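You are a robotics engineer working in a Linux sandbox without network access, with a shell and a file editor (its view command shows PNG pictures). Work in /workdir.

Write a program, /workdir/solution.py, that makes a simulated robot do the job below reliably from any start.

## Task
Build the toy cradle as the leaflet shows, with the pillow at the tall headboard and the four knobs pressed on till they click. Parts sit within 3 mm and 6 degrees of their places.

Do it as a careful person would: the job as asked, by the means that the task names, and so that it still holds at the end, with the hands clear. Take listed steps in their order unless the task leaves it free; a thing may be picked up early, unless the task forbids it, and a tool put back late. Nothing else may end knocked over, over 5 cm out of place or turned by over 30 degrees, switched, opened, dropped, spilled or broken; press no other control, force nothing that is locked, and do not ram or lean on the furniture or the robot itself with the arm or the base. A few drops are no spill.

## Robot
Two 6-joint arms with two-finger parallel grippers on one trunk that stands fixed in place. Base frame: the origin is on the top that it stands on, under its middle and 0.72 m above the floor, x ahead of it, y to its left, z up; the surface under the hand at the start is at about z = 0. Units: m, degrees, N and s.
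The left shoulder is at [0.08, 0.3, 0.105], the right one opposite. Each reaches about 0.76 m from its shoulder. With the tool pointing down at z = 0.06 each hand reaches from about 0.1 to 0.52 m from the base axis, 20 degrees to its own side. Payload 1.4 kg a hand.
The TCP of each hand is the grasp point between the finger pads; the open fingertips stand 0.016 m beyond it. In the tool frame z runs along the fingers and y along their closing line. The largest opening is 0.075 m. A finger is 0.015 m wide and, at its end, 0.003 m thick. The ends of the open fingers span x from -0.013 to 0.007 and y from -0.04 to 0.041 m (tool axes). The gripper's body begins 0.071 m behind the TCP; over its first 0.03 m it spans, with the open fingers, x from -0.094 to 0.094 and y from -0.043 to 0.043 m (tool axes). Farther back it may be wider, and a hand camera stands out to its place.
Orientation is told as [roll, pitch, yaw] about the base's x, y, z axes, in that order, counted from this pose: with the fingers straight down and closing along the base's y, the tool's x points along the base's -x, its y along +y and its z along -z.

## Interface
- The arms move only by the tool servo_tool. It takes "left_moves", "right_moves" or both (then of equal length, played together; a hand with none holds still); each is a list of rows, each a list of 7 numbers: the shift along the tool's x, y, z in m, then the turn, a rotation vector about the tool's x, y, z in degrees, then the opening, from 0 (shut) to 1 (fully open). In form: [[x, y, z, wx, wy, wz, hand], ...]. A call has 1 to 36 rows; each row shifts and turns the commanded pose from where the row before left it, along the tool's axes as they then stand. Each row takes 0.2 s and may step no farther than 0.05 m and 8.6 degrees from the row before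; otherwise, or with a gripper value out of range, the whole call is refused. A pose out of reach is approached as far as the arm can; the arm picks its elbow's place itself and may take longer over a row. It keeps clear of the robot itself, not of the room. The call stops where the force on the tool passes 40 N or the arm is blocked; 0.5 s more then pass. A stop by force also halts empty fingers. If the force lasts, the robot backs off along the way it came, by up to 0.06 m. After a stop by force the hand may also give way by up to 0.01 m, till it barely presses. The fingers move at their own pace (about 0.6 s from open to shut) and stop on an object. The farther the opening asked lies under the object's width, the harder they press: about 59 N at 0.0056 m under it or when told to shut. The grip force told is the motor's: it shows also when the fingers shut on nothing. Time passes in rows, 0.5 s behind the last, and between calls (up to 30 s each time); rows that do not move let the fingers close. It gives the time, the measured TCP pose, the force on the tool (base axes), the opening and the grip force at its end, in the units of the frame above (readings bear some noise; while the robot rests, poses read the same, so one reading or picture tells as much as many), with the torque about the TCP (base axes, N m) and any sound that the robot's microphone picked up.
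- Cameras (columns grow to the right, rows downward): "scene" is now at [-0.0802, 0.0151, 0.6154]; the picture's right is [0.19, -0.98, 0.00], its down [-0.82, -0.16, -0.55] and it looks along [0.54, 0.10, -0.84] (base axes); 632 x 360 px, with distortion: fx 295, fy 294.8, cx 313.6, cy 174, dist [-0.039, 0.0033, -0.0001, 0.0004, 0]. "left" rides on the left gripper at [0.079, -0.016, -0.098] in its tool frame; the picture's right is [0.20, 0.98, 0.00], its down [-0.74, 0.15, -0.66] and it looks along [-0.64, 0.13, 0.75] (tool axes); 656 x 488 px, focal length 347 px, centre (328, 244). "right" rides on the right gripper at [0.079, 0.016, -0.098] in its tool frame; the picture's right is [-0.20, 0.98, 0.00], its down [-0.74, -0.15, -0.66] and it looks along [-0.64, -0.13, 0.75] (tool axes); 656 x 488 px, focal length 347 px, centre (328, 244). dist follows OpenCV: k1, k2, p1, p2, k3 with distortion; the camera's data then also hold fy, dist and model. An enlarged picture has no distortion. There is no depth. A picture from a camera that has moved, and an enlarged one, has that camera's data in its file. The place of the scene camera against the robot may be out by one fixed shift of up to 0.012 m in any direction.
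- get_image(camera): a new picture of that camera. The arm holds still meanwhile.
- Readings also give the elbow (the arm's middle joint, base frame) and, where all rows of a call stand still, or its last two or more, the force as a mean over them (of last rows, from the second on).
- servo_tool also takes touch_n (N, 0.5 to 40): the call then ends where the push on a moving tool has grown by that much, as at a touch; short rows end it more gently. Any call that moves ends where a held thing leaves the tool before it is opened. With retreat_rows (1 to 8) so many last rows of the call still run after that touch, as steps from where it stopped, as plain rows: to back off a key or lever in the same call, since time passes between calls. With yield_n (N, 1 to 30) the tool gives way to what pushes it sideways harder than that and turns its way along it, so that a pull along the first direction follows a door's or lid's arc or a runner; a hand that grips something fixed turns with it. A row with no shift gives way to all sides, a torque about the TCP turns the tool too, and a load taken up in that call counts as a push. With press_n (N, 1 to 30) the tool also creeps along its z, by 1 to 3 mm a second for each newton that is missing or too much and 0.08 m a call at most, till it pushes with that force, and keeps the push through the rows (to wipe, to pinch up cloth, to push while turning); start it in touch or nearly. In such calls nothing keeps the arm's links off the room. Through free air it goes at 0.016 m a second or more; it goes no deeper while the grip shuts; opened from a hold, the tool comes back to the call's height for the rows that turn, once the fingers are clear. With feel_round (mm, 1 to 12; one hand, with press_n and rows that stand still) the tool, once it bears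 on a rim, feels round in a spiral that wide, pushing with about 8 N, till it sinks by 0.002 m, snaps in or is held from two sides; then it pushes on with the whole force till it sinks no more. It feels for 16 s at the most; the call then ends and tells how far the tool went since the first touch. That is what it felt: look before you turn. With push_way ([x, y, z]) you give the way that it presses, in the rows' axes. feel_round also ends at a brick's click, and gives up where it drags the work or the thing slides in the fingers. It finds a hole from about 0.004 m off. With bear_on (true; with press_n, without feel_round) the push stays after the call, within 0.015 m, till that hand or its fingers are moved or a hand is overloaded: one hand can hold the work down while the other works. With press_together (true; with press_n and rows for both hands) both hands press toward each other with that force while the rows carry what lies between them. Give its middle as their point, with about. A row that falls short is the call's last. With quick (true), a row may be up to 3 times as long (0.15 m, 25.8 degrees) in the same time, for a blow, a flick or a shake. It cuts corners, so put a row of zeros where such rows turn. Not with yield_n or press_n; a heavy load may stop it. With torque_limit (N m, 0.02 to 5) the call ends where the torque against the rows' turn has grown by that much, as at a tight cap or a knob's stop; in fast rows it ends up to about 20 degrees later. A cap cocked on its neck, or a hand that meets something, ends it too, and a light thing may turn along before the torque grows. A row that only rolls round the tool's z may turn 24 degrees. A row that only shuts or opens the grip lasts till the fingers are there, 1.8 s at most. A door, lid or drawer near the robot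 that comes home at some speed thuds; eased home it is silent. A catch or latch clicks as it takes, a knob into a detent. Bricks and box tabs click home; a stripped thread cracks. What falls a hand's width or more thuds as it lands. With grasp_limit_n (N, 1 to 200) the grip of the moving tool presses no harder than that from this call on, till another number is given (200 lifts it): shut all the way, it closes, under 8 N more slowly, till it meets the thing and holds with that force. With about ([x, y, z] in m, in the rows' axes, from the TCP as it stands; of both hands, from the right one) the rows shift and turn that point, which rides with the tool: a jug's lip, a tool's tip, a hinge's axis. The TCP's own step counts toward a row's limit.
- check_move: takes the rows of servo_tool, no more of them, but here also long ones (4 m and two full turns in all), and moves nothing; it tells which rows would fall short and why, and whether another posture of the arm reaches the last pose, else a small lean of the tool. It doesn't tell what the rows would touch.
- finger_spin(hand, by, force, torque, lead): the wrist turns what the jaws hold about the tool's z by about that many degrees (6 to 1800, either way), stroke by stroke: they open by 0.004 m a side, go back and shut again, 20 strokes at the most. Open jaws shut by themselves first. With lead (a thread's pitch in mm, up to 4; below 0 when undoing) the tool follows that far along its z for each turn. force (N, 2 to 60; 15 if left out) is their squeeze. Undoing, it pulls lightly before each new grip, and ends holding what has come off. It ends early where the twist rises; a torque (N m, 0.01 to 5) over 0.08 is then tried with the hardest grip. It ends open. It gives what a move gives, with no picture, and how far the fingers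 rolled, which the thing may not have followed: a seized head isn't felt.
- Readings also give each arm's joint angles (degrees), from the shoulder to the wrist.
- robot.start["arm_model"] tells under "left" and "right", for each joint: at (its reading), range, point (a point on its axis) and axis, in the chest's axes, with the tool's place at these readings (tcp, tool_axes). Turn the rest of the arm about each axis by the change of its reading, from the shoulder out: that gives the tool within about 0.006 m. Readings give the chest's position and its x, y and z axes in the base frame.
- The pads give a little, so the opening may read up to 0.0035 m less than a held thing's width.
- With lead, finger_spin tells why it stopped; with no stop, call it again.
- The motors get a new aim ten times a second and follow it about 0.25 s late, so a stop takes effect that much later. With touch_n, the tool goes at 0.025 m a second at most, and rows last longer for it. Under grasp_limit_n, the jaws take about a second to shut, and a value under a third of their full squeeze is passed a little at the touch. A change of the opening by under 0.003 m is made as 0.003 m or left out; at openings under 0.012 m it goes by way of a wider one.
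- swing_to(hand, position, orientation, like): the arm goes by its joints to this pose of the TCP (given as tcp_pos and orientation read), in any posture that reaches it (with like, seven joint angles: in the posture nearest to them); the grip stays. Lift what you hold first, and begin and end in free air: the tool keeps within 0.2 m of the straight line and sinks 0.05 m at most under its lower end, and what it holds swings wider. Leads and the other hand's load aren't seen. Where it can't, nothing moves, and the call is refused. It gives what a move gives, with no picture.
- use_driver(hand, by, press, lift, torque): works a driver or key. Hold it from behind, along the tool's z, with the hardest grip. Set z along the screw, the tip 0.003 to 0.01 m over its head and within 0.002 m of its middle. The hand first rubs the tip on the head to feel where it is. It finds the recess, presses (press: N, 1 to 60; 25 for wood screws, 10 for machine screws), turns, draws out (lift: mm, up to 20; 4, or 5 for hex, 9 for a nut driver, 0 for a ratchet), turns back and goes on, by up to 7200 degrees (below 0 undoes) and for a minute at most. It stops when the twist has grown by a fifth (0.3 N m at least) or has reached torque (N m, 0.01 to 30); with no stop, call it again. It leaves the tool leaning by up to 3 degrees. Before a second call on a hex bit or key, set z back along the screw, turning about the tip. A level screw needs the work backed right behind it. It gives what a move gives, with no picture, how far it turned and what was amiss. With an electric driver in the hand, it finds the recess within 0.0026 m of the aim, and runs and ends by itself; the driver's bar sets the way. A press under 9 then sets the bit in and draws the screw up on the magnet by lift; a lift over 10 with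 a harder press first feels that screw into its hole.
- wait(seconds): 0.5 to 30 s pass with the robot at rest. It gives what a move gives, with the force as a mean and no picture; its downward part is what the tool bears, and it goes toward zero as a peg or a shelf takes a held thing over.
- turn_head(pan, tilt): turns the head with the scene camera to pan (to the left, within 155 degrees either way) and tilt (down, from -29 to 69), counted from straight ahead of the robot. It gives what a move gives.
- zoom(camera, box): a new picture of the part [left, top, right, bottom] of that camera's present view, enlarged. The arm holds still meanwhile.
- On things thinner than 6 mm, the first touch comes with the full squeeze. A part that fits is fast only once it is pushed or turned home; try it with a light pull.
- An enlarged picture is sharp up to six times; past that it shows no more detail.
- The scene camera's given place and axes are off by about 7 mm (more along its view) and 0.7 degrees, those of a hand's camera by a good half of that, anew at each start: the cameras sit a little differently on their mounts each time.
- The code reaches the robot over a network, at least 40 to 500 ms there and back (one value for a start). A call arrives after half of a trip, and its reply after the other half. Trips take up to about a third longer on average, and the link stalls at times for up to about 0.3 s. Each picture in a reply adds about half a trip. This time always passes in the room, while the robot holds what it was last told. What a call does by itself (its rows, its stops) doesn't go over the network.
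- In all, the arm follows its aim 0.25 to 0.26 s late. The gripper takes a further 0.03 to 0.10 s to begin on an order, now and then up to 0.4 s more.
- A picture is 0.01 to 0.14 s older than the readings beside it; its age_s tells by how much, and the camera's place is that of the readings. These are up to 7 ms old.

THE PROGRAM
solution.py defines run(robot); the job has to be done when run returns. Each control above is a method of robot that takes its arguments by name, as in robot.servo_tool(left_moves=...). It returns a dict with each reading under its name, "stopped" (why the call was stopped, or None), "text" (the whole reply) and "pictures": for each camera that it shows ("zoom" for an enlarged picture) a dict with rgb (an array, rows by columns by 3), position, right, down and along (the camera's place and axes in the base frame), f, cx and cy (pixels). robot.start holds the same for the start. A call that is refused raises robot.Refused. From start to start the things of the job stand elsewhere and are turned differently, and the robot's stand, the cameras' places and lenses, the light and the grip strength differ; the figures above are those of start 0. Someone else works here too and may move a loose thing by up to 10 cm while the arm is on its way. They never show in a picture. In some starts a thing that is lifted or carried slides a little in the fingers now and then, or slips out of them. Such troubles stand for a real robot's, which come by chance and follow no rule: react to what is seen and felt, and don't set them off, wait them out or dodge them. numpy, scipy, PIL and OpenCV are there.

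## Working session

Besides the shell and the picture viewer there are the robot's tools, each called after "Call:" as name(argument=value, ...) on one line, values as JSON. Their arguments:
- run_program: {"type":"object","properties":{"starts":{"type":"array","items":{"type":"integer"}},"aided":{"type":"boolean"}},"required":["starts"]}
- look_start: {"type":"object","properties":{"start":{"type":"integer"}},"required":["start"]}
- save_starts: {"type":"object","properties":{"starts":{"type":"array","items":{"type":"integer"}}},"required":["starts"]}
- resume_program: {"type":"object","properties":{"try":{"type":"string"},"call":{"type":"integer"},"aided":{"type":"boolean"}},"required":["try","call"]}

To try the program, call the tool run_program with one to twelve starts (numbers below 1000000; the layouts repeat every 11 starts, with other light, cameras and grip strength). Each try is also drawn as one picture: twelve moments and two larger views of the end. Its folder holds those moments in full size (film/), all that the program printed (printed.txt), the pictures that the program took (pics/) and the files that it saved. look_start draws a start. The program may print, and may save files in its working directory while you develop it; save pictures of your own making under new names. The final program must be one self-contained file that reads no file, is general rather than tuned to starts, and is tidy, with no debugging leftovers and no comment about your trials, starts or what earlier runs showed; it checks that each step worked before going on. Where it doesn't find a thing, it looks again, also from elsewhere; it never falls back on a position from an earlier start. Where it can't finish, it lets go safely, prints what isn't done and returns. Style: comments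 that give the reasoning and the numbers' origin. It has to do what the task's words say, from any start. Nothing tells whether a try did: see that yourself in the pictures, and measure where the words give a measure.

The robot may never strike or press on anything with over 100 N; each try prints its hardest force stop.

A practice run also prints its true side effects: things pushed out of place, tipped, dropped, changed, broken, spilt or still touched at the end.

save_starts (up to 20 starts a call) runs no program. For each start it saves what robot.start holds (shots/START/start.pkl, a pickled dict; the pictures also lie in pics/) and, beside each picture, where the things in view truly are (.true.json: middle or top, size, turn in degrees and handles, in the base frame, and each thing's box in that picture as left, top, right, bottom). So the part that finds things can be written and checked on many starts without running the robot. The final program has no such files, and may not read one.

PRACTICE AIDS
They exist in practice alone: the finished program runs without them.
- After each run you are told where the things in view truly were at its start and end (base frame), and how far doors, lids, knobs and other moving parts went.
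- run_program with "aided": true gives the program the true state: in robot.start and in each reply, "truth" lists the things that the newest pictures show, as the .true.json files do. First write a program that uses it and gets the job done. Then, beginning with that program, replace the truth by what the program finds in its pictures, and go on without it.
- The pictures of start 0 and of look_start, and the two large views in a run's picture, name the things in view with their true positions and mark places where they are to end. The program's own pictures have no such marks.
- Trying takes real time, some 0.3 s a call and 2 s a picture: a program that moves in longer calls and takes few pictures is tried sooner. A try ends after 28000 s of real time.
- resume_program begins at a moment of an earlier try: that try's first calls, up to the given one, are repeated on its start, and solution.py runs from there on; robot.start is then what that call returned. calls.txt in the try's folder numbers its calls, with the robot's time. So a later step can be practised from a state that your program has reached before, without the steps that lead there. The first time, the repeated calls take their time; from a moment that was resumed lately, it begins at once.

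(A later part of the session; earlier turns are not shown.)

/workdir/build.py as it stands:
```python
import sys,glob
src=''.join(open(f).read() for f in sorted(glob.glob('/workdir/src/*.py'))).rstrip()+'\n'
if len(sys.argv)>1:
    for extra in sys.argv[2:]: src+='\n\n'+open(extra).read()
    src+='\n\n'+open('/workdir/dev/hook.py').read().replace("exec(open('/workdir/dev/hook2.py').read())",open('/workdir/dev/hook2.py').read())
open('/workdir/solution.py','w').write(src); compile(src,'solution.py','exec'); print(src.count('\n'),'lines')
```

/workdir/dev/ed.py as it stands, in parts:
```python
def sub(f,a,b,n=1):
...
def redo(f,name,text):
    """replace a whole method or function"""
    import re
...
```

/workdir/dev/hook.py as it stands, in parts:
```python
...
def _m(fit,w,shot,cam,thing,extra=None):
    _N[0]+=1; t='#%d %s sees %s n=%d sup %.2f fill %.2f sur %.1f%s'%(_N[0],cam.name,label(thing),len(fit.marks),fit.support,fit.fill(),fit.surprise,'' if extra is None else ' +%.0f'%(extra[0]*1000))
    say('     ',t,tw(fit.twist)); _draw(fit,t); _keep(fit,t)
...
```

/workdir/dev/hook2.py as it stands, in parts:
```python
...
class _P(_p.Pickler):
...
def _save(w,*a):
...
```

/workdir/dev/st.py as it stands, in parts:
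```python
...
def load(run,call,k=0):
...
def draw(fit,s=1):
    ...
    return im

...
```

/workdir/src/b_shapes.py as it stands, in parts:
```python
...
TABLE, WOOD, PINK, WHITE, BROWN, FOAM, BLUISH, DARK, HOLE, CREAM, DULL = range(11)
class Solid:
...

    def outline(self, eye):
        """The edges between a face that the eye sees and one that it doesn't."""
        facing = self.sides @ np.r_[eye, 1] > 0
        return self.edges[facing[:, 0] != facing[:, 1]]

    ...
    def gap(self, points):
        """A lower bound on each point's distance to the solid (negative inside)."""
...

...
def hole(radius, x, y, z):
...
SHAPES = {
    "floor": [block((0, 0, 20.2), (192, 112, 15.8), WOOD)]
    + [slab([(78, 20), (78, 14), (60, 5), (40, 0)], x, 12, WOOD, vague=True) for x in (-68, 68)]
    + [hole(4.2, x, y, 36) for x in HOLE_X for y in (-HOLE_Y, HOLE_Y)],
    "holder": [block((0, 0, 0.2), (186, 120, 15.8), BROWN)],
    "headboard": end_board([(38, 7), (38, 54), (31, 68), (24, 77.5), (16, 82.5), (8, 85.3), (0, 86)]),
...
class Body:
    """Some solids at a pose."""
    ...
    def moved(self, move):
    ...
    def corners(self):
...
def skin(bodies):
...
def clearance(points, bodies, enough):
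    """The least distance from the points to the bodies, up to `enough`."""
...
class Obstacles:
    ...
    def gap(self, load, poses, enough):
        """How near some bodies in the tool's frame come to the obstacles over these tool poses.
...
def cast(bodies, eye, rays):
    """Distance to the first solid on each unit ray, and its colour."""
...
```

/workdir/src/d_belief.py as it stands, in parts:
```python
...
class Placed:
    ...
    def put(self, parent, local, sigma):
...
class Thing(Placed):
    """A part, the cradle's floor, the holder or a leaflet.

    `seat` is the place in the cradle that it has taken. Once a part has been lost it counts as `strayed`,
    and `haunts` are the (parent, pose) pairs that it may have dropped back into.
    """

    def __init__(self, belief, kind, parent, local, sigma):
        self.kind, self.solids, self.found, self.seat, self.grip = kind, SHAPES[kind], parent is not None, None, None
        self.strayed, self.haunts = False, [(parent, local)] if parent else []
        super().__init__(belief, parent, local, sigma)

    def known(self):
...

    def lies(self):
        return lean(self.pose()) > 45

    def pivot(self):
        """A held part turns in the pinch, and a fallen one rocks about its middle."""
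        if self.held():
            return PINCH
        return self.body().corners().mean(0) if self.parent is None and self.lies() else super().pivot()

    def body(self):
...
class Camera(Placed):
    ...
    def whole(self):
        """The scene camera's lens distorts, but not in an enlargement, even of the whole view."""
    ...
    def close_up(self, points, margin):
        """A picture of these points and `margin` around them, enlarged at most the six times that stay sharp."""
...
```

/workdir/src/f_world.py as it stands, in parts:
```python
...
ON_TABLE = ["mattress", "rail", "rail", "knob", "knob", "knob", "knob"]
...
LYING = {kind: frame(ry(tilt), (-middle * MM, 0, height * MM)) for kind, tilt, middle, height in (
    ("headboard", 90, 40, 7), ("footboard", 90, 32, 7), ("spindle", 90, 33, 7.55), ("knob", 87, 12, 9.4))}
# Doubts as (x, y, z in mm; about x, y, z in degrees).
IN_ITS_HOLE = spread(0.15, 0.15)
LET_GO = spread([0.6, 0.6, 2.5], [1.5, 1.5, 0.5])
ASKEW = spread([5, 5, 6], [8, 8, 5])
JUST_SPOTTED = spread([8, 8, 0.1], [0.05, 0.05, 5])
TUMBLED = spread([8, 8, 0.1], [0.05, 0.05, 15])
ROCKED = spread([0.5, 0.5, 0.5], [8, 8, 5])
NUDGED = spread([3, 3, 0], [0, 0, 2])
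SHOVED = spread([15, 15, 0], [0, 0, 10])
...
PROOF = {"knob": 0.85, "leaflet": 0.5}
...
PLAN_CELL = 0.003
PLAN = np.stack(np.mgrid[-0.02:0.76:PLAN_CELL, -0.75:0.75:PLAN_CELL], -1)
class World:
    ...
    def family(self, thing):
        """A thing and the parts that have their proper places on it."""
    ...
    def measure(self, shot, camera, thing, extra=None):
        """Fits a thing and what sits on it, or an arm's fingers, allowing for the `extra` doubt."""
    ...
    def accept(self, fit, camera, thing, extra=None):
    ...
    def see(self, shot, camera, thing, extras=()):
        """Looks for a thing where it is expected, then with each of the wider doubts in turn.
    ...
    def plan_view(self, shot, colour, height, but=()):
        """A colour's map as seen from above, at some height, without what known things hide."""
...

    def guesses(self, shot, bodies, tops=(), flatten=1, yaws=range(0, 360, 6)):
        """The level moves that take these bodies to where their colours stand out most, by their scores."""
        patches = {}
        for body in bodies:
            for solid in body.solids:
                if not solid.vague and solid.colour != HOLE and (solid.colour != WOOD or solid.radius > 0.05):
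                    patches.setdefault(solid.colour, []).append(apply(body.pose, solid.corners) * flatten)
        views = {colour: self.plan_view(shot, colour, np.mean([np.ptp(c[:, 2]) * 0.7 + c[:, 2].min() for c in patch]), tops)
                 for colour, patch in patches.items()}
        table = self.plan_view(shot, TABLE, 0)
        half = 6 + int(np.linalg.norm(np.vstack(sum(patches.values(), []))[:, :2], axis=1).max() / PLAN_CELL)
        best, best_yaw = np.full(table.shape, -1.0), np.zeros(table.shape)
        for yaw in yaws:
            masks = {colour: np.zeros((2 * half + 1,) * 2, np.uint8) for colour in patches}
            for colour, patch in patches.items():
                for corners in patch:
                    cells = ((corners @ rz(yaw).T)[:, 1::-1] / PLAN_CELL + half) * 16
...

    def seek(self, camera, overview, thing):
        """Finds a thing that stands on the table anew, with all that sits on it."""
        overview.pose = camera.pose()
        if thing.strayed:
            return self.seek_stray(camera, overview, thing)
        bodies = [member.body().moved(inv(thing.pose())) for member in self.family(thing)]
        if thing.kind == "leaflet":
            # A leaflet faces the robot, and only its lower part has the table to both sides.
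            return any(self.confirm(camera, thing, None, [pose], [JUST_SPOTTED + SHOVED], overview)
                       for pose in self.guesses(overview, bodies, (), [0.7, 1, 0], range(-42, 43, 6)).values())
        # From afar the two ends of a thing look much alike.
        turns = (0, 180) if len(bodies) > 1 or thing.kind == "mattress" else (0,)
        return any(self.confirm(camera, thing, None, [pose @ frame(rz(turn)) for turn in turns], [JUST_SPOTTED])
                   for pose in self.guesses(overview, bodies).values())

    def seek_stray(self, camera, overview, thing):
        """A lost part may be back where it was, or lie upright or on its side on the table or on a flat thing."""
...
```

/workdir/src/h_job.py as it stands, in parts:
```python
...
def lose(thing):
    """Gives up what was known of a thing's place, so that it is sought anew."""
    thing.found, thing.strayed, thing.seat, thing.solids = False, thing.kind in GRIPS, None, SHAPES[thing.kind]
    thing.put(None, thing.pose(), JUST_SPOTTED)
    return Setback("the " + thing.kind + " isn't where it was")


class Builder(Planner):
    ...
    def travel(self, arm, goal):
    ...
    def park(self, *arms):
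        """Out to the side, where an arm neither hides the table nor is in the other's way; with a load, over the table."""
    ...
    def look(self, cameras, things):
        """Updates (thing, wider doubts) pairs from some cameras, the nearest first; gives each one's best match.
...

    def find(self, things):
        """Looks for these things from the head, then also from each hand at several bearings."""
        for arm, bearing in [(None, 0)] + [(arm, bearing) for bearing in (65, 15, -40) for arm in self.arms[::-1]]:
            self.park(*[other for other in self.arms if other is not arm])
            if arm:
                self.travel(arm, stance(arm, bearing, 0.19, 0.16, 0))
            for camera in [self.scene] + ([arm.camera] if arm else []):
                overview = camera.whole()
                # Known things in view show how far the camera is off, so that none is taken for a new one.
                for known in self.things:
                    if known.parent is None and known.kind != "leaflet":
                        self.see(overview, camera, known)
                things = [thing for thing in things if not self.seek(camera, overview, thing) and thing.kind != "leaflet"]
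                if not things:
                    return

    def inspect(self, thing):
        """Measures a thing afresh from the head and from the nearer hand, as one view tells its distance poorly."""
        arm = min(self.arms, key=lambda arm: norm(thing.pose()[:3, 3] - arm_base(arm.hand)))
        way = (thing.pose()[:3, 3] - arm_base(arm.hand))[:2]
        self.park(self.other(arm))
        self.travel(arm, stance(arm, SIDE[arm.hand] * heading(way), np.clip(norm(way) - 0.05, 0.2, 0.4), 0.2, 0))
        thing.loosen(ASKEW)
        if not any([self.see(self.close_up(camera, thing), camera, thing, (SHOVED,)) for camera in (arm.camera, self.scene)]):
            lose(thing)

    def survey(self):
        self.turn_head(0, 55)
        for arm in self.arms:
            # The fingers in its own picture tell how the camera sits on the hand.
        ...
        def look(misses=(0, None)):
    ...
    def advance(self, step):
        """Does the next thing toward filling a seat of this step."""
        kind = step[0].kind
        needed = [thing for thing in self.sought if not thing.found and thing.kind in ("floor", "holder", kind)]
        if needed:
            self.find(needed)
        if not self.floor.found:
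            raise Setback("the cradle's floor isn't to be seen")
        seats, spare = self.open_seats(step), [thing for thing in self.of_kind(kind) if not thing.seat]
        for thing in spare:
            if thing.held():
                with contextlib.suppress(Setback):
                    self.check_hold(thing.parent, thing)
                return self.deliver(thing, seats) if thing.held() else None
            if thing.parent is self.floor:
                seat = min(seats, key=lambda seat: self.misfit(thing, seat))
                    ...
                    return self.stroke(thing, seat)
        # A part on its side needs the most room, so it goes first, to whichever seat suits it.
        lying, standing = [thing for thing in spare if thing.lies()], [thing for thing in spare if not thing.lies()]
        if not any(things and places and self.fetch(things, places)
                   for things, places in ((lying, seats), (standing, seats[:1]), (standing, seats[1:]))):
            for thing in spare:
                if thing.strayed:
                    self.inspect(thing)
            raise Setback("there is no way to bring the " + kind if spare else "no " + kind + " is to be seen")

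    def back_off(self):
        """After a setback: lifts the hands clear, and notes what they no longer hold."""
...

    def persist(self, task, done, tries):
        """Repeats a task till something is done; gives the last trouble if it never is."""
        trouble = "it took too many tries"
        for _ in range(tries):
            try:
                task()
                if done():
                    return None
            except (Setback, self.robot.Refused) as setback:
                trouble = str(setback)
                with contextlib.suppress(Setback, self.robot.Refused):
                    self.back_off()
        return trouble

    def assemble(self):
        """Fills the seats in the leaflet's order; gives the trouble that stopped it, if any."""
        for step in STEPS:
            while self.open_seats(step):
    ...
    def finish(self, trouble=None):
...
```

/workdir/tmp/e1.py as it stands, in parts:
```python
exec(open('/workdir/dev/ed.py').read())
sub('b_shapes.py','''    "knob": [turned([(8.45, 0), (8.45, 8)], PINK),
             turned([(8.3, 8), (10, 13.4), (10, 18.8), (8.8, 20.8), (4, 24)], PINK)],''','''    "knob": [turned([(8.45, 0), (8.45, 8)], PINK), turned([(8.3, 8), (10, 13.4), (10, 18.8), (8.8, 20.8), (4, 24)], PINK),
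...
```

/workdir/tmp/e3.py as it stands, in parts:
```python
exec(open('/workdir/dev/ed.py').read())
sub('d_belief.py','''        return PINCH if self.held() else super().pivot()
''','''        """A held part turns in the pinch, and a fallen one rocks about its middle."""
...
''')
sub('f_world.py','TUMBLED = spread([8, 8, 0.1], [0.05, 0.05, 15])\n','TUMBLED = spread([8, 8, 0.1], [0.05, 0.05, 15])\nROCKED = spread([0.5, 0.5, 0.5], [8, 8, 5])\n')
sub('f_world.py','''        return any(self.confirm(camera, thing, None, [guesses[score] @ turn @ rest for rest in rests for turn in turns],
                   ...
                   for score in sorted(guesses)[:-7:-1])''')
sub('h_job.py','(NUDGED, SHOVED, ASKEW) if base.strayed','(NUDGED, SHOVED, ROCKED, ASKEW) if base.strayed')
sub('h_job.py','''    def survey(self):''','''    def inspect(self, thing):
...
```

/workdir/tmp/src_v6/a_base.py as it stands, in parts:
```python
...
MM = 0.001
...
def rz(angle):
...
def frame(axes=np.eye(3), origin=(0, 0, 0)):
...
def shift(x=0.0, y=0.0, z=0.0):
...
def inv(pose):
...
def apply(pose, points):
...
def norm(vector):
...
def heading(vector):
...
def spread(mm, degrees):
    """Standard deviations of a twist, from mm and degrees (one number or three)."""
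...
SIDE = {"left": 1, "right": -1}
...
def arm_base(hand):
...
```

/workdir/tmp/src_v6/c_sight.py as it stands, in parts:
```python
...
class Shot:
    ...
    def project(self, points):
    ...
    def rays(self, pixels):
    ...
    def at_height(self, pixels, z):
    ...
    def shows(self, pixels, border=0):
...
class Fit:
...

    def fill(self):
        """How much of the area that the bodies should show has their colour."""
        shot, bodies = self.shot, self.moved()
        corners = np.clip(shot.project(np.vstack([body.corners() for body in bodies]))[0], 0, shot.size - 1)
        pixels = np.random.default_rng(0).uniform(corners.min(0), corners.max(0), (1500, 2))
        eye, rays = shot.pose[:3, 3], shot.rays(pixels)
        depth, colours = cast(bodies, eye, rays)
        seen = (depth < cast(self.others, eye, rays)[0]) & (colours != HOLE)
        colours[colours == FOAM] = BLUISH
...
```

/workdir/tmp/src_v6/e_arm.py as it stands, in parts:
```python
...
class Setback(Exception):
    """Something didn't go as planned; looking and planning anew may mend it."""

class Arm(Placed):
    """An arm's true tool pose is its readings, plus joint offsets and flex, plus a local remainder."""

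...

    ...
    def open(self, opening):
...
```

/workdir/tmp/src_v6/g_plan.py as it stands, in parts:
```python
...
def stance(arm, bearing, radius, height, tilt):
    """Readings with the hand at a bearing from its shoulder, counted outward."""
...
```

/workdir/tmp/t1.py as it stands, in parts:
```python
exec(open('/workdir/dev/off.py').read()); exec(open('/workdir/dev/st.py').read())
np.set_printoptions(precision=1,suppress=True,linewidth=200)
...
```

View /workdir/tmp/m.png

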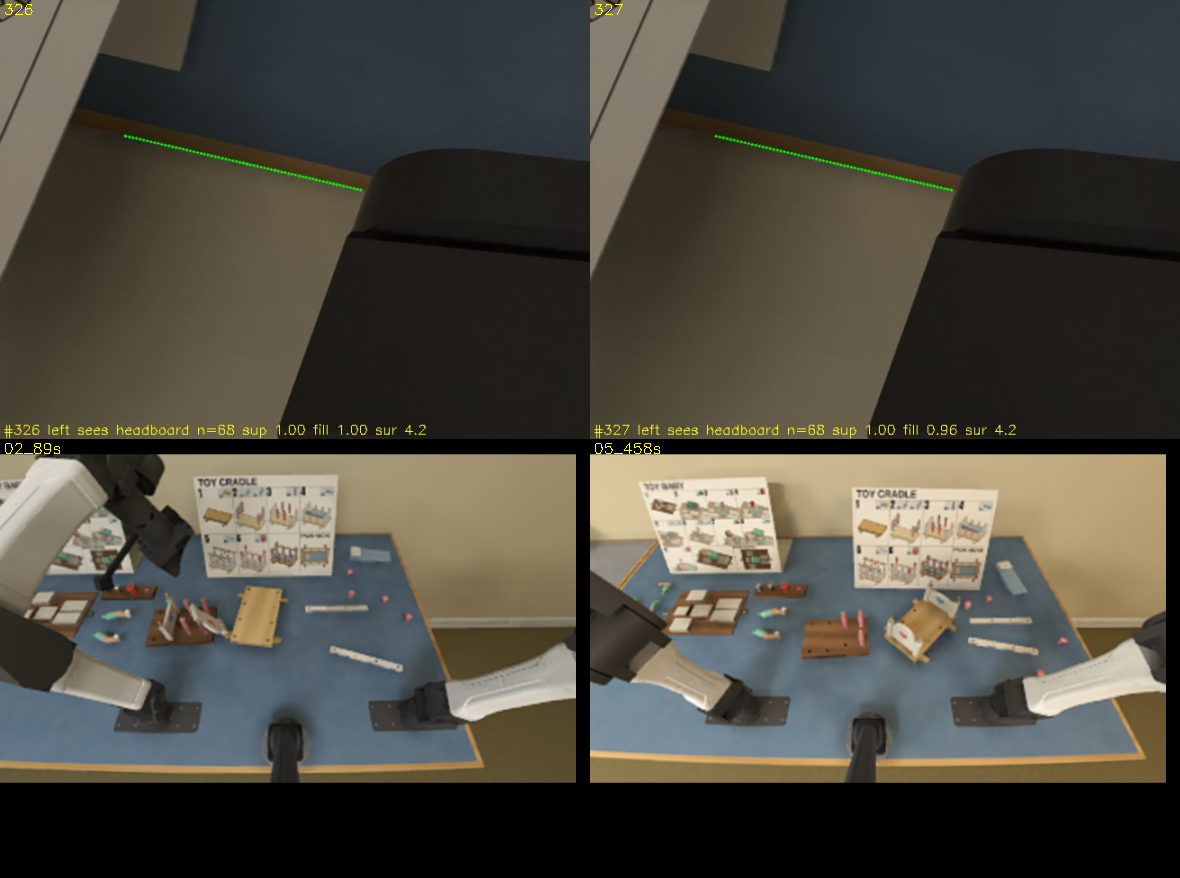

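```bash
cd /workdir && cat > tmp/e4.py <<'E'
exec(open('/workdir/dev/ed.py').read())
redo('f_world.py','confirm','''
    def plausible(self, fit, thing):
        """Enough of a thing must show, and it can't lie within the table or a known thing, but for pegs in their holes."""
        points = skin([Body([solid for solid in body.solids if not solid.detail()], body.pose) for body in fit.moved()])
        if len(fit.marks) < 20 or points[:, 2].min() < -4 * MM or fit.exposed(points) < (0.35 if thing.strayed else 0.15):
            return False
        return all(clearance(points, [other.body()], 0) >= (-3 if other.kind == thing.kind or other is thing.parent else -8) * MM
                   for other in self.things if other is not thing)

    def confirm(self, camera, thing, places, shot=None):
        """Tries a thing at guessed places, each a (parent, poses near each other, doubts) with an enlarged picture of its own.

        Later doubts must do better. A lost part could lie in many ways, so only a very good match ends the search for it.
        """
        proof, matches = PROOF.get(thing.kind, 0.65), []
        for parent, poses, doubts in places:
            picture = shot
            for (rank, doubt), pose in itertools.product(enumerate(doubts), poses):
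                thing.put(parent, pose, doubt)
                picture = picture or self.close_up(camera, thing)
                fit = self.measure(picture, camera, thing)
                score = (fit.support if fit.support < proof else min(fit.support, fit.fill())) - 0.08 * rank
                if score >= proof and self.plausible(fit, thing):
                    # A turned part has the same outline leaning toward the camera as away; the likelier lean decides.
                    matches.append((score - 0.02 * fit.surprise, fit, parent, pose, doubt))
            if any(match[0] > 0.82 or not thing.strayed for match in matches):
                break
        _, fit, parent, pose, doubt = max(matches, key=lambda match: match[0], default=(0, None, None, np.eye(4), JUST_SPOTTED))
        thing.found = bool(matches)
        thing.put(parent, pose, doubt)
        if thing.found:
            self.accept(fit, camera, thing)
        return thing.found
''')
redo('f_world.py','seek','''
    def seek(self, camera, overview, thing):
        """Finds a thing anew, with all that sits on it."""
        overview.pose = camera.pose()
        if thing.strayed:
            return self.confirm(camera, thing, self.hideouts(overview, thing))
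        bodies = [member.body().moved(inv(thing.pose())) for member in self.family(thing)]
        if thing.kind == "leaflet":
            # A leaflet faces the robot, and only its lower part has the table to both sides.
            poses = self.guesses(overview, bodies, (), [0.7, 1, 0], range(-42, 43, 6)).values()
            return self.confirm(camera, thing, [(None, [pose], [JUST_SPOTTED + SHOVED]) for pose in poses], overview)
        # From afar the two ends of a thing look much alike.
        turns = (0, 180) if len(bodies) > 1 or thing.kind == "mattress" else (0,)
        return self.confirm(camera, thing, [(None, [pose @ frame(rz(turn)) for turn in turns], [JUST_SPOTTED])
                                            for pose in self.guesses(overview, bodies).values()])
''')
redo('f_world.py','seek_stray','''
    def hideouts(self, overview, thing):
        """The places where a lost part may be, the likeliest first.

        It may be back where it was, or lie upright or on its side on the table or on a flat thing. Near
        where it was lost it may also lean on something, any way up.
        """
        for parent, local in thing.haunts:
            if parent is None or parent.found:
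                yield parent, [local], [LET_GO, ASKEW]
        rests = ([LYING[thing.kind]] if thing.kind in LYING else []) + ([np.eye(4)] if thing.kind in ON_TABLE else [])
        tops, guesses = [top for top in self.things if top.kind in ("holder", "floor", "mattress")], {}
        for top in [None] + tops:
            lift = shift(z=apply(top.pose(), top.solids[0].corners)[:, 2].max() if top else 0)
            for score, pose in self.guesses(overview, [Body(thing.solids, lift @ rests[0])], tops if top else ()).items():
                # Only on the table does the blue around a part add to its score.
                if not top or top.solids[0].gap((inv(top.pose()) @ pose @ lift)[None, :3, 3]) < 5 * MM:
                    guesses[score + 0.3 * bool(top)] = pose @ lift
        spots = [guesses[score] for score in sorted(guesses, reverse=True)]
        turns = [frame(rz(turn)) for turn in range(0, 360, 45 if thing.kind == "knob" else 180)]
        for spot in spots[:6]:
            yield None, [spot @ turn @ rest for rest in rests for turn in turns], [
                TUMBLED + ROCKED * (thing.kind == "knob"), TUMBLED + ASKEW]
        centred = shift(*-Body(thing.solids, np.eye(4)).corners().mean(0))
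        for spot in [spot for spot in spots if norm((spot - thing.lost_at)[:2, 3]) < 0.15][:3]:
            # The middle of a leaning part lies higher, on the same line of sight.
            for height in (0.02, 0.045):
                middle = overview.at_height(overview.project(spot[:3, 3] + [0, 0, 0.01])[0], spot[2, 3] + height)[0]
                yield None, [frame(axes, middle) @ centred for axes in ANY_WAY_UP], [LEANING]
''')
sub('f_world.py','NUDGED = spread','LEANING = spread(12, 18)\nNUDGED = spread')
sub('f_world.py','# Doubts as (x','# The 60 turns of an icosahedron; no attitude is farther than 45 degrees from one of them.\nANY_WAY_UP = Rotation.create_group("I").as_matrix()\n# Doubts as (x')
sub('f_world.py','if not solid.vague and solid.colour != HOLE and (solid.colour != WOOD or solid.radius > 0.05):','if not solid.vague and not solid.detail():')
sub('b_shapes.py','''    def outline(self, eye):''','''    def detail(self):
        """Whether this is a mere peg or hole."""
        return self.colour == HOLE or self.colour == WOOD and self.radius < 0.05

    def outline(self, eye):''')
sub('c_sight.py','''    def fill(self):''','''    def exposed(self, points):
        """The share of these points that are in the picture and that no other thing hides."""
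        pixels, eye = self.shot.project(points)[0], self.shot.pose[:3, 3]
        free = cast(self.others, eye, self.shot.rays(pixels))[0] > np.linalg.norm(points - eye, axis=1) - 2 * MM
        return (free & self.shot.shows(pixels)).mean()

    def fill(self):''')
sub('d_belief.py','self.strayed, self.haunts = False, [','self.strayed, self.lost_at, self.haunts = False, None, [')
sub('d_belief.py','''Once a part has been lost it counts as `strayed`,
    and `haunts` are''','''Once a part has been lost it counts as `strayed`;
    `lost_at` is its last known pose, and `haunts` are''')
sub('d_belief.py','if self.parent is None and self.lies() else','if self.parent is None and self.strayed else')
sub('h_job.py','''    thing.put(None, thing.pose(), JUST_SPOTTED)
    return Setback''','''    thing.lost_at = thing.pose()
    thing.put(None, thing.lost_at, JUST_SPOTTED)
    return Setback''')
redo('h_job.py','inspect','''
    def inspect(self, thing):
        """Seeks a part afresh from the nearer hand and then measures it from the head, as one view tells its distance poorly."""
        arm = min(self.arms, key=lambda arm: norm(thing.pose()[:3, 3] - arm_base(arm.hand)))
        way = (thing.pose()[:3, 3] - arm_base(arm.hand))[:2]
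        bearing, radius = np.clip(SIDE[arm.hand] * heading(way), -130, 130), np.clip(norm(way) - 0.05, 0.2, 0.38)
        self.park(self.other(arm))
        self.travel(arm, stance(arm, bearing, radius, 0.2, 20))
        lose(thing)
        if self.seek(arm.camera, self.overview(arm.camera), thing):
            self.park(arm)
            self.look([self.scene], [(thing, (ROCKED, ASKEW))])
''')
sub('h_job.py','''                overview = camera.whole()
                # Known things in view show how far the camera is off, so that none is taken for a new one.
                for known in self.things:
                    if known.parent is None and known.kind != "leaflet":
                        self.see(overview, camera, known)
''','''                overview = self.overview(camera)
''')
sub('h_job.py','''    def find(self, things):''','''    def overview(self, camera):
        """A whole picture. The known things in it show how far the camera is off, so that none is taken for a new one."""
        shot = camera.whole()
        for known in self.things:
            if known.parent is None and known.kind != "leaflet":
                self.see(shot, camera, known)
        return shot

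    def find(self, things):''')
sub('e_arm.py','''class Arm(Placed):''','''class DeadEnd(Setback):
    """Even a thorough look has shown no way on."""


class Arm(Placed):''')
sub('h_job.py','''raise Setback("there is no way to bring''','''raise DeadEnd("there is no way to bring''')
sub('h_job.py','''raise Setback("the cradle's floor isn't to be seen")''','''raise DeadEnd("the cradle's floor isn't to be seen")''')
redo('h_job.py','persist','''
    def persist(self, task, done, tries):
        """Repeats a task till something is done; gives the last trouble if it never is, or at the third dead end."""
        trouble, dead_ends = "it took too many tries", 0
        for _ in range(tries):
            try:
                task()
                if done():
                    return None
            except (Setback, self.robot.Refused) as setback:
                trouble, dead_ends = str(setback), dead_ends + isinstance(setback, DeadEnd)
                with contextlib.suppress(Setback, self.robot.Refused):
                    self.back_off()
                if dead_ends == 3:
                    break
        return trouble
''')
E
python3 tmp/e4.py; ls runs/038_start42/state | sort -n | head -3; grep -n "radius" src/b_shapes.py | head -3; python3 - <<'E'
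exec(open('/workdir/dev/off.py').read())
for k,v in SHAPES.items(): print(k,[(s.colour,round(s.radius,3),s.detail()) for s in v][:4])
E
```

```text
18.pkl
43.pkl
128.pkl
14:        self.radius = np.linalg.norm(self.corners - self.centre, axis=1).max()
23:        spacing = max(4 * MM, self.radius / 15)
29:        return self.colour == HOLE or self.colour == WOOD and self.radius < 0.05
floor [(1, np.float64(0.111), np.False_), (1, np.float64(0.079), np.False_), (1, np.float64(0.079), np.False_), (8, np.float64(0.004), True)]
holder [(4, np.float64(0.111), False)]
headboard [(3, np.float64(0.034), False), (3, np.float64(0.034), False), (1, np.float64(0.008), np.True_), (1, np.float64(0.013), np.True_)]
footboard [(3, np.float64(0.034), False), (3, np.float64(0.034), False), (1, np.float64(0.008), np.True_), (1, np.float64(0.013), np.True_)]
spindle [(1, np.float64(0.008), np.True_), (1, np.float64(0.006), np.True_), (2, np.float64(0.008), False), (2, np.float64(0.008), False)]
mattress [(5, np.float64(0.078), False), (9, np.float64(0.027), False)]
rail [(3, np.float64(0.095), False), (8, np.float64(0.004), True), (8, np.float64(0.004), True), (8, np.float64(0.004), True)]
knob [(2, np.float64(0.009), False), (2, np.float64(0.012), False), (8, np.float64(0.004), True)]
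leaflet [(3, np.float64(0.258), False), (3, np.float64(0.267), False)]
finger+ [(7, np.float64(0.027), False), (7, np.float64(0.04), False), (7, np.float64(0.039), False), (7, np.float64(0.061), False)]
finger- [(7, np.float64(0.027), False), (7, np.float64(0.04), False), (7, np.float64(0.039), False), (7, np.float64(0.061), False)]
palm [(7, np.float64(0.078), False), (7, np.float64(0.074), False), (7, np.float64(0.053), False), (7, np.float64(0.048), False)]
link [(7, np.float64(0.165), False)]
foot [(7, np.float64(0.086), False), (7, np.float64(0.107), False)]
mast [(7, np.float64(0.069), False), (7, np.float64(0.158), False)]
```

```bash
cd /workdir && cat >> dev/inject.py <<'E'
def RESUME(w):
    for t in w.sought:
        if getattr(t,'lost_at',None) is None: t.lost_at=t.pose()
    w.finish()
E
echo '{"until":3}' > dev/inject.json; echo "038_start43 262" > dev/resume.txt; python3 build.py dev dev/inject.py
```

```text
2234 lines
```

Call:
resume_program(try="038_start43", call=262, aided=true)

```text
start 43: the program ran to its end; ended at 984 s after 128 calls; force stops 0; side effects: none; picture: runs/039_start43/film.png
truly, at the start (base frame, m): cradle floor middle [0.201, 0.088, 0.018], turned -14.0 degrees; footboard middle [0.246, 0.376, 0.053], turned -68.0 degrees; spindle middle [0.237, 0.318, 0.048], turned -68.0 degrees; spindle middle [0.293, 0.341, 0.048], turned -68.0 degrees; spindle middle [0.255, 0.275, 0.048], turned -68.0 degrees; spindle middle [0.31, 0.298, 0.048], turned -68.0 degrees; cradle mattress middle [0.426, -0.136, 0.013], turned 94.0 degrees; cradle rail middle [0.228, -0.149, 0.005], turned -16.0 degrees; cradle rail middle [0.216, -0.061, 0.005], turned -16.0 degrees; cradle knob middle [0.421, 0.003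, 0.012], turned -118.0 degrees; cradle knob middle [0.234, -0.219, 0.012], turned 11.0 degrees; cradle knob middle [0.458, -0.276, 0.012], turned -149.0 degrees; cradle knob middle [0.302, -0.326, 0.012], turned -142.0 degrees; peg holder middle [0.254, 0.356, 0.008], turned -68.0 degrees; soother middle [0.388, 0.49, 0.015], turned -90.0 degrees; parts holder middle [0.388, 0.555, 0.006], turned -90.0 degrees
truly, at the end (base frame, m): cradle floor middle [0.201, 0.086, 0.018], turned -15.0 degrees; headboard middle [0.12, 0.107, 0.074], turned 165.0 degrees; footboard middle [0.283, 0.065, 0.073], turned 166.0 degrees; spindle middle [0.163, 0.049, 0.068], turned -90.0 degrees; spindle middle [0.186, 0.136, 0.068], turned -134.0 degrees; spindle middle [0.217, 0.035, 0.068], turned -165.0 degrees; spindle middle [0.24, 0.122, 0.068], turned -120.0 degrees; cradle mattress middle [0.426, -0.136, 0.013], turned 94.0 degrees; cradle rail middle [0.228, -0.149, 0.005], turned -16.0 degrees; cradle rail middle [0.216, -0.061, 0.005], turned -16.0 degrees; cradle knob middle [0.421, 0.003, 0.012], turned -118.0 degrees; cradle knob middle [0.234, -0.219, 0.012], turned 11.0 degrees; cradle knob middle [0.458, -0.276, 0.012], turned -149.0 degrees; cradle knob middle [0.302, -0.326, 0.012], turned -142.0 degrees; peg holder middle [0.254, 0.356, 0.008], turned -68.0 degrees; leaflet middle [0.577, 0.06, 0.133], turned -90.0 degrees
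reached step 3
CRASH _Done()
```

```bash
cd /workdir; ./sm 039; grep "seek\|PICK\|stopover" runs/039_start43/log.txt | head; echo '{"until":1}' > dev/inject.json; echo "038_start42 43" > dev/resume.txt
```

```text
== 039_start43 ss worst misfit 0.17 snaps 0 ['390 END clock 983.6 cpu 20']
    390 !! advance _Done Traceback (most recent call last): < FIT spindle [28. 45.
    390 CRASH Traceback (most recent call last): < FIT spindle [28. 45.
 266 seek spindle True (220.7 264.1 23.7 yaw -158.0 lean 90.0)
 267 stopover 15.16961246825176
 267 PICK spindle left cost 8.3 tilt 55 at [ 2.46  0.   34.28] (220.7 264.1 23.7 yaw -158.0 lean 90.0)
 347 PICK spindle left cost 0.6 tilt 10 at [ 0.  0. 29.] (220.2 316.3 15.9 yaw 113.5 lean 0.1)
```

Call:
resume_program(try="038_start42", call=43, aided=true)

```text
start 42: the program ran to its end; ended at 508 s after 355 calls; force stops 0; side effects: none; picture: runs/040_start42/film.png
truly, at the start (base frame, m): cradle floor middle [0.334, 0.077, 0.018], turned 171.0 degrees; headboard middle [0.305, 0.368, 0.054], turned -86.0 degrees; footboard middle [0.308, 0.318, 0.053], turned -86.0 degrees; spindle middle [0.281, 0.266, 0.048], turned -86.0 degrees; spindle middle [0.341, 0.27, 0.048], turned -86.0 degrees; spindle middle [0.285, 0.22, 0.048], turned -86.0 degrees; spindle middle [0.344, 0.224, 0.048], turned -86.0 degrees; cradle mattress middle [0.602, -0.307, 0.013], turned -98.0 degrees; cradle rail middle [0.203, -0.214, 0.005], turned 72.0 degrees; cradle rail middle [0.368, -0.158, 0.005], turned -90.0 degrees; cradle knob middle [0.422, -0.211, 0.012], turned -32.0 degrees; cradle knob middle [0.513, -0.22, 0.012], turned 172.0 degrees; cradle knob middle [0.331, -0.364, 0.012], turned 137.0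 degrees; cradle knob middle [0.399, -0.312, 0.012], turned 42.0 degrees; peg holder middle [0.309, 0.297, 0.008], turned -86.0 degrees; soother middle [0.438, 0.44, 0.015], turned -90.0 degrees
truly, at the end (base frame, m): cradle floor middle [0.334, 0.077, 0.018], turned 172.0 degrees; headboard middle [0.293, 0.203, 0.057], turned 129.0 degrees; footboard middle [0.308, 0.318, 0.053], turned -86.0 degrees; spindle middle [0.281, 0.266, 0.048], turned -87.0 degrees; spindle middle [0.341, 0.27, 0.048], turned -86.0 degrees; spindle middle [0.278, 0.22, 0.048], turned -88.0 degrees; spindle middle [0.344, 0.224, 0.048], turned -90.0 degrees; cradle mattress middle [0.602, -0.307, 0.013], turned -98.0 degrees; cradle rail middle [0.203, -0.214, 0.005], turned 72.0 degrees; cradle rail middle [0.368, -0.158, 0.005], turned -90.0 degrees; cradle knob middle [0.422, -0.211, 0.012], turned -32.0 degrees; cradle knob middle [0.513, -0.22, 0.012], turned 172.0 degrees; cradle knob middle [0.331, -0.364, 0.012], turned 137.0 degrees; cradle knob middle [0.399, -0.312, 0.012], turned 42.0 degrees; right doll leg middle [0.27, 0.505, 0.016], turned -90.0 degrees; left doll leg middle [0.346, 0.505, 0.016], turned -90.0 degrees
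Not done: headboard not fitted, footboard not fitted, spindle not fitted, spindle not fitted, spindle not fitted, spindle not fitted, mattress not fitted, rail not fitted, rail not fitted, knob not fitted, knob not fitted, knob not fitted, knob not fitted; no headboard is to be seen
```

```bash
cd /workdir; ./sm 040; grep "seek\|PICK\|stopover" runs/040_start42/log.txt | head -20
```

```text
== 040_start42  worst misfit 0.00 snaps 0 ['398 END clock 508.3 cpu 226']
    52 seek headboard False (0.0 0.0 0.0 yaw 0.0 lean 0.0) < 
    61 seek headboard False (0.0 0.0 0.0 yaw 0.0 lean 0.0) < 
    69 seek headboard False (0.0 0.0 0.0 yaw 0.0 lean 0.0) < 
    79 seek headboard False (0.0 0.0 0.0 yaw 0.0 lean 0.0) < 
    87 seek headboard False (0.0 0.0 0.0 yaw 0.0 lean 0.0) < 
    97 seek headboard False (0.0 0.0 0.0 yaw 0.0 lean 0.0) < 
    105 seek headboard False (0.0 0.0 0.0 yaw 0.0 lean 0.0) < 
    115 seek headboard False (0.0 0.0 0.0 yaw 0.0 lean 0.0) < 
    123 seek headboard False (0.0 0.0 0.0 yaw 0.0 lean 0.0) < 
    133 seek headboard False (0.0 0.0 0.0 yaw 0.0 lean 0.0) < 
    141 seek headboard False (0.0 0.0 0.0 yaw 0.0 lean 0.0) < 
    151 seek headboard False (0.0 0.0 0.0 yaw 0.0 lean 0.0) < 
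    159 seek headboard False (0.0 0.0 0.0 yaw 0.0 lean 0.0) < 
  52 seek headboard False (0.0 0.0 0.0 yaw 0.0 lean 0.0)
  61 seek headboard False (0.0 0.0 0.0 yaw 0.0 lean 0.0)
  69 seek headboard False (0.0 0.0 0.0 yaw 0.0 lean 0.0)
  79 seek headboard False (0.0 0.0 0.0 yaw 0.0 lean 0.0)
  87 seek headboard False (0.0 0.0 0.0 yaw 0.0 lean 0.0)
  97 seek headboard False (0.0 0.0 0.0 yaw 0.0 lean 0.0)
 105 seek headboard False (0.0 0.0 0.0 yaw 0.0 lean 0.0)
 115 seek headboard False (0.0 0.0 0.0 yaw 0.0 lean 0.0)
 123 seek headboard False (0.0 0.0 0.0 yaw 0.0 lean 0.0)
 133 seek headboard False (0.0 0.0 0.0 yaw 0.0 lean 0.0)
 141 seek headboard False (0.0 0.0 0.0 yaw 0.0 lean 0.0)
 151 seek headboard False (0.0 0.0 0.0 yaw 0.0 lean 0.0)
 159 seek headboard False (0.0 0.0 0.0 yaw 0.0 lean 0.0)
 170 seek headboard False (0.0 0.0 0.0 yaw 0.0 lean 0.0)
 179 seek headboard False (0.0 0.0 0.0 yaw 0.0 lean 0.0)
 187 seek headboard False (0.0 0.0 0.0 yaw 0.0 lean 0.0)
 197 seek headboard False (0.0 0.0 0.0 yaw 0.0 lean 0.0)
 205 seek headboard False (0.0 0.0 0.0 yaw 0.0 lean 0.0)
 215 seek headboard False (0.0 0.0 0.0 yaw 0.0 lean 0.0)
 223 seek headboard False (0.0 0.0 0.0 yaw 0.0 lean 0.0)
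```

```bash
cd /workdir && awk '$1<=52' runs/040_start42/log.txt | grep "guess" | cut -c1-330; awk '$1<=52' runs/040_start42/log.txt | grep -c "sees headboard"; awk '$1<=87' runs/040_start42/log.txt | grep "sees headboard" | sort -k8,8r | head -8 | cut -c1-130; ls runs/040_start42/pics | head -12 | tr '\n' ' '
```

```text
  46 guess [('0.66', '(346.0 672.0 0.0 yaw -90.0 lean 0.0)'), ('0.52', '(757.0 387.0 0.0 yaw 180.0 lean 0.0)'), ('0.47', '(373.0 663.0 0.0 yaw 72.0 lean 0.0)'), ('0.46', '(757.0 459.0 0.0 yaw 0.0 lean 0.0)'), ('0.45', '(349.0 645.0 0.0 yaw 12.0 lean 0.0)'), ('0.44', '(754.0 432.0 0.0 yaw 0.0 lean 0.0)')]
  46 guess [('0.79', '(319.0 630.0 0.0 yaw -90.0 lean 0.0)'), ('0.60', '(346.0 633.0 0.0 yaw -78.0 lean 0.0)'), ('0.54', '(571.0 -270.0 0.0 yaw 162.0 lean 0.0)'), ('0.52', '(334.0 606.0 0.0 yaw -168.0 lean 0.0)'), ('0.51', '(574.0 -243.0 0.0 yaw 0.0 lean 0.0)'), ('0.51', '(322.0 657.0 0.0 yaw -30.0 lean 0.0)')]
  46 guess [('0.71', '(334.0 654.0 0.0 yaw -90.0 lean 0.0)'), ('0.57', '(610.0 -261.0 0.0 yaw -108.0 lean 0.0)'), ('0.53', '(592.0 -282.0 0.0 yaw 168.0 lean 0.0)'), ('0.53', '(361.0 645.0 0.0 yaw 72.0 lean 0.0)'), ('0.52', '(748.0 369.0 0.0 yaw 96.0 lean 0.0)'), ('0.49', '(583.0 -255.0 0.0 yaw -108.0 lean 0.0)')]
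  46 guess [('0.71', '(334.0 654.0 0.0 yaw -90.0 lean 0.0)'), ('0.57', '(610.0 -261.0 0.0 yaw -108.0 lean 0.0)'), ('0.53', '(592.0 -282.0 0.0 yaw 168.0 lean 0.0)'), ('0.53', '(361.0 645.0 0.0 yaw 72.0 lean 0.0)'), ('0.52', '(748.0 369.0 0.0 yaw 96.0 lean 0.0)'), ('0.49', '(583.0 -255.0 0.0 yaw -108.0 lean 0.0)')]
26
  78       #135 scene sees headboard n=158 sup 0.48 fill 0.91 sur 4.4 [ 20.98  24.84  28.28  -6.9  -12.46  13.84]
  77       #132 scene sees headboard n=136 sup 0.45 fill 0.88 sur 2.9 [-4.11 17.72  3.32 18.95  7.93 20.14]
  68       #101 right sees headboard n=260 sup 0.40 fill 0.97 sur 6.1 [ 50.47  21.49  19.51  -0.44 -47.57   0.68]
  59       #61 scene sees headboard n=261 sup 0.39 fill 0.86 sur 4.6 [ 11.2   13.24 -19.33 -12.78  12.8  -13.87]
  76       #128 scene sees headboard n=179 sup 0.35 fill 0.80 sur 5.0 [ 19.16   6.01  11.41   9.46 -35.2   16.28]
  77       #130 scene sees headboard n=150 sup 0.35 fill 0.74 sur 1.2 [-0.03 -6.31 -0.56  5.26  0.01 -0.  ]
  86       #170 left sees headboard n=376 sup 0.35 fill 0.91 sur 5.2 [ 22.5  -51.24  17.88   3.97  -7.36   8.78]
  50       #26 scene sees headboard n=261 sup 0.33 fill 0.86 sur 4.3 [  8.8   11.58 -16.78 -13.8   13.15 -14.28]
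060_zoom.json 060_zoom.png 061_zoom.json 061_zoom.png 062_zoom.json 062_zoom.png 063_zoom.json 063_zoom.png 064_zoom.json 064_zoom.png 065_zoom.json 065_zoom.png 
```

```bash
cd /workdir && cat > dev/x_shots.py <<'E'
def RESUME(w):
    import pickle
    t=[t for t in w.sought if t.strayed and not t.found][0]; t.lost_at=t.pose()
    w.park(*w.arms); o=w.overview(w.scene); p=t.lost_at[:3,3]*[1,1,0]
    z=w.scene.close_up(p+np.array([[0,0,0],[0,0,0.08]]),0.12)
    _save(w); _P(open('shots.pkl','wb')).dump((o,z))
E
python3 build.py dev dev/x_shots.py
```

```text
2204 lines
```

Call:
resume_program(try="038_start42", call=43)

```text
start 42: the program ran to its end; ended at 97 s after 3 calls; force stops 0; side effects: none; picture: runs/041_start42/film.png
truly, at the start (base frame, m): cradle floor middle [0.334, 0.077, 0.018], turned 171.0 degrees; headboard middle [0.305, 0.368, 0.054], turned -86.0 degrees; footboard middle [0.308, 0.318, 0.053], turned -86.0 degrees; spindle middle [0.281, 0.266, 0.048], turned -86.0 degrees; spindle middle [0.341, 0.27, 0.048], turned -86.0 degrees; spindle middle [0.285, 0.22, 0.048], turned -86.0 degrees; spindle middle [0.344, 0.224, 0.048], turned -86.0 degrees; cradle mattress middle [0.602, -0.307, 0.013], turned -98.0 degrees; cradle rail middle [0.203, -0.214, 0.005], turned 72.0 degrees; cradle rail middle [0.368, -0.158, 0.005], turned -90.0 degrees; cradle knob middle [0.422, -0.211, 0.012], turned -32.0 degrees; cradle knob middle [0.513, -0.22, 0.012], turned 172.0 degrees; cradle knob middle [0.331, -0.364, 0.012], turned 137.0 degrees; cradle knob middle [0.399, -0.312, 0.012], turned 42.0 degrees; peg holder middle [0.309, 0.297, 0.008], turned -86.0 degrees; soother middle [0.438, 0.44, 0.015], turned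 -90.0 degrees
truly, at the end (base frame, m): cradle floor middle [0.334, 0.077, 0.018], turned 172.0 degrees; headboard middle [0.293, 0.203, 0.057], turned 129.0 degrees; footboard middle [0.308, 0.318, 0.053], turned -86.0 degrees; spindle middle [0.281, 0.266, 0.048], turned -87.0 degrees; spindle middle [0.341, 0.27, 0.048], turned -86.0 degrees; spindle middle [0.278, 0.22, 0.048], turned -88.0 degrees; spindle middle [0.344, 0.224, 0.048], turned -90.0 degrees; cradle mattress middle [0.602, -0.307, 0.013], turned -98.0 degrees; cradle rail middle [0.203, -0.214, 0.005], turned 72.0 degrees; cradle rail middle [0.368, -0.158, 0.005], turned -90.0 degrees; cradle knob middle [0.422, -0.211, 0.012], turned -32.0 degrees; cradle knob middle [0.513, -0.22, 0.012], turned 172.0 degrees; cradle knob middle [0.331, -0.364, 0.012], turned 137.0 degrees; cradle knob middle [0.399, -0.312, 0.012], turned 42.0 degrees; right doll leg middle [0.27, 0.505, 0.016], turned -90.0 degrees; left doll leg middle [0.346, 0.505, 0.016], turned -90.0 degrees
```

```bash
cd /workdir && ls runs/041_start42/state runs/041_start42/pics; cp $(ls runs/041_start42/pics/*zoom.png | tail -1) tmp/m.png
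```

```text
runs/041_start42/pics:
061_zoom.json
061_zoom.png
062_zoom.json
062_zoom.png

runs/041_start42/state:
46.pkl
```

View /workdir/tmp/m.png

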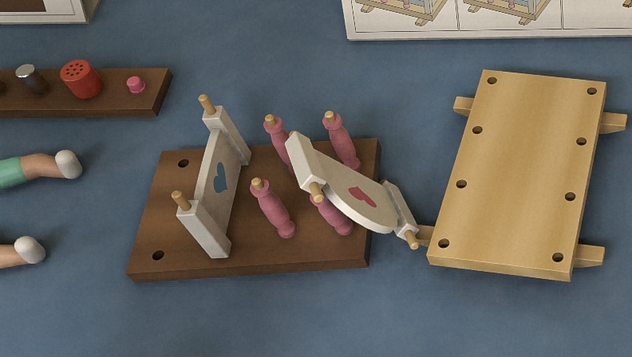

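```bash
cd /workdir && cat > tmp/e5.py <<'E'
exec(open('/workdir/dev/ed.py').read())
sub('f_world.py','def guesses(self, shot, bodies, tops=(), flatten=1, yaws=range(0, 360, 6)):','def guesses(self, shot, bodies, tops=(), flatten=1, yaws=range(0, 360, 6), weight=1):')
sub('f_world.py','''        views = {colour: self.plan_view(shot, colour, np.mean([np.ptp(c[:, 2]) * 0.7 + c[:, 2].min() for c in patch]), tops)
''','''        views = {colour: weight * self.plan_view(shot, colour, np.mean([np.ptp(c[:, 2]) * 0.7 + c[:, 2].min() for c in patch]), tops)
''')
redo('f_world.py','hideouts','''
    def hideouts(self, overview, thing):
        """The places where a lost part may be, the likeliest first.

        It may be back where it was, or lie upright or on its side on the table or on a flat thing. Near
        where it was lost it may also lean on something, any way up.
        """
        for parent, local in thing.haunts:
            if parent is None or parent.found:
                yield parent, [local], [LET_GO, ASKEW]
        near = np.exp(-((PLAN - thing.lost_at[:2, 3]) ** 2).sum(2) / 0.15 ** 2).astype(np.float32)
        rests = ([LYING[thing.kind]] if thing.kind in LYING else []) + ([np.eye(4)] if thing.kind in ON_TABLE else [])
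        tops, spots = [top for top in self.things if top.kind in ("holder", "floor", "mattress")], {}
        for top in [None] + tops:
            lift = shift(z=apply(top.pose(), top.solids[0].corners)[:, 2].max() if top else 0)
            guesses = self.guesses(overview, [Body(thing.solids, lift @ rests[0])], tops if top else (), weight=1 + near)
            for score, pose in guesses.items():
                # Only on the table does the blue around a part add to its score.
                if not top or top.solids[0].gap((inv(top.pose()) @ pose @ lift)[None, :3, 3]) < 5 * MM:
                    spots[score + 0.3 * bool(top)] = pose @ lift
        turns = [frame(rz(turn)) for turn in range(0, 360, 45 if thing.kind == "knob" else 180)]
        for score in sorted(spots, reverse=True)[:6]:
            yield None, [spots[score] @ turn @ rest for rest in rests for turn in turns], [
                TUMBLED + ROCKED * (thing.kind == "knob"), TUMBLED + ASKEW]
        corners = Body(thing.solids, np.eye(4)).corners()
        unlike = [other for other in self.things if other.colour() != thing.colour()]
        for height in (0.045, 0.02, 0.08):
            patches = cv2.GaussianBlur(near * self.plan_view(overview, thing.colour(), height, unlike), (0, 0),
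                                       norm(np.ptp(corners, axis=0)) / 6 / PLAN_CELL)
            if patches.max() > 0.1:
                middle = [*PLAN.reshape(-1, 2)[patches.argmax()], height]
                yield None, [frame(axes, middle) @ shift(*-(corners.min(0) + corners.max(0)) / 2) for axes in ANY_WAY_UP], [LEANING]
''')
sub('d_belief.py','''    def lies(self):''','''    def colour(self):
        return next(solid.colour for solid in self.solids if not solid.detail())

    def lies(self):''')
E
python3 tmp/e5.py; cat > tmp/t2.py <<'E'
exec(open('/workdir/dev/off.py').read()); exec(open('/workdir/dev/st.py').read())
w=load('041_start42',46); o,z=load(None,'runs/041_start42/shots.pkl')
t=[t for t in w.sought if t.strayed and not t.found][0]
t0=time.time(); H=list(w.hideouts(o,t)); print(time.time()-t0)
best=[]
for parent,poses,doubts in H:
    t0=time.time(); R=[]
    for d in doubts:
      for P in poses:
        t.put(parent,P,d); f=w.measure(z,w.scene,t); R.append((f.support*(len(f.marks)>30),f))
    R.sort(key=lambda r:-r[0]); f=R[0][1]; print(len(poses),t.body().corners().mean(0),[round(r[0],2) for r in R[:5]],'fill %.2f'%f.fill(),f.moved()[0].corners().mean(0),w.plausible(f,t),'%.1fs'%(time.time()-t0))
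    if len(poses)==60: best.append(draw(f)[60:300,200:480])
cv2.imwrite('tmp/m.png',np.hstack(best))
E
python3 tmp/t2.py
```

```text
Traceback (most recent call last):
  File "/workdir/tmp/t2.py", line 4, in <module>
    t0=time.time(); H=list(w.hideouts(o,t)); print(time.time()-t0)
                      ~~~~^^^^^^^^^^^^^^^^^
  File "/workdir/src/f_world.py", line 219, in hideouts
    guesses = self.guesses(overview, [Body(thing.solids, lift @ rests[0])], tops if top else (), weight=1 + near)
  File "/workdir/src/f_world.py", line 128, in guesses
    views = {colour: weight * self.plan_view(shot, colour, np.mean([np.ptp(c[:, 2]) * 0.7 + c[:, 2].min() for c in patch]), tops)
                              ~~~~~~~~~~~~~~^^^^^^^^^^^^^^^^^^^^^^^^^^^^^^^^^^^^^^^^^^^^^^^^^^^^^^^^^^^^^^^^^^^^^^^^^^^^^^^^^^^^^
  File "/workdir/src/f_world.py", line 112, in plan_view
    pixels, depth = shot.project(np.dstack([PLAN, np.full(PLAN.shape[:2], height)]))
                    ~~~~~~~~~~~~^^^^^^^^^^^^^^^^^^^^^^^^^^^^^^^^^^^^^^^^^^^^^^^^^^^^
  File "/workdir/src/c_sight.py", line 65, in project
    local = apply(inv(self.pose), points)
                      ^^^^^^^^^
AttributeError: 'Shot' object has no attribute 'pose'
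```

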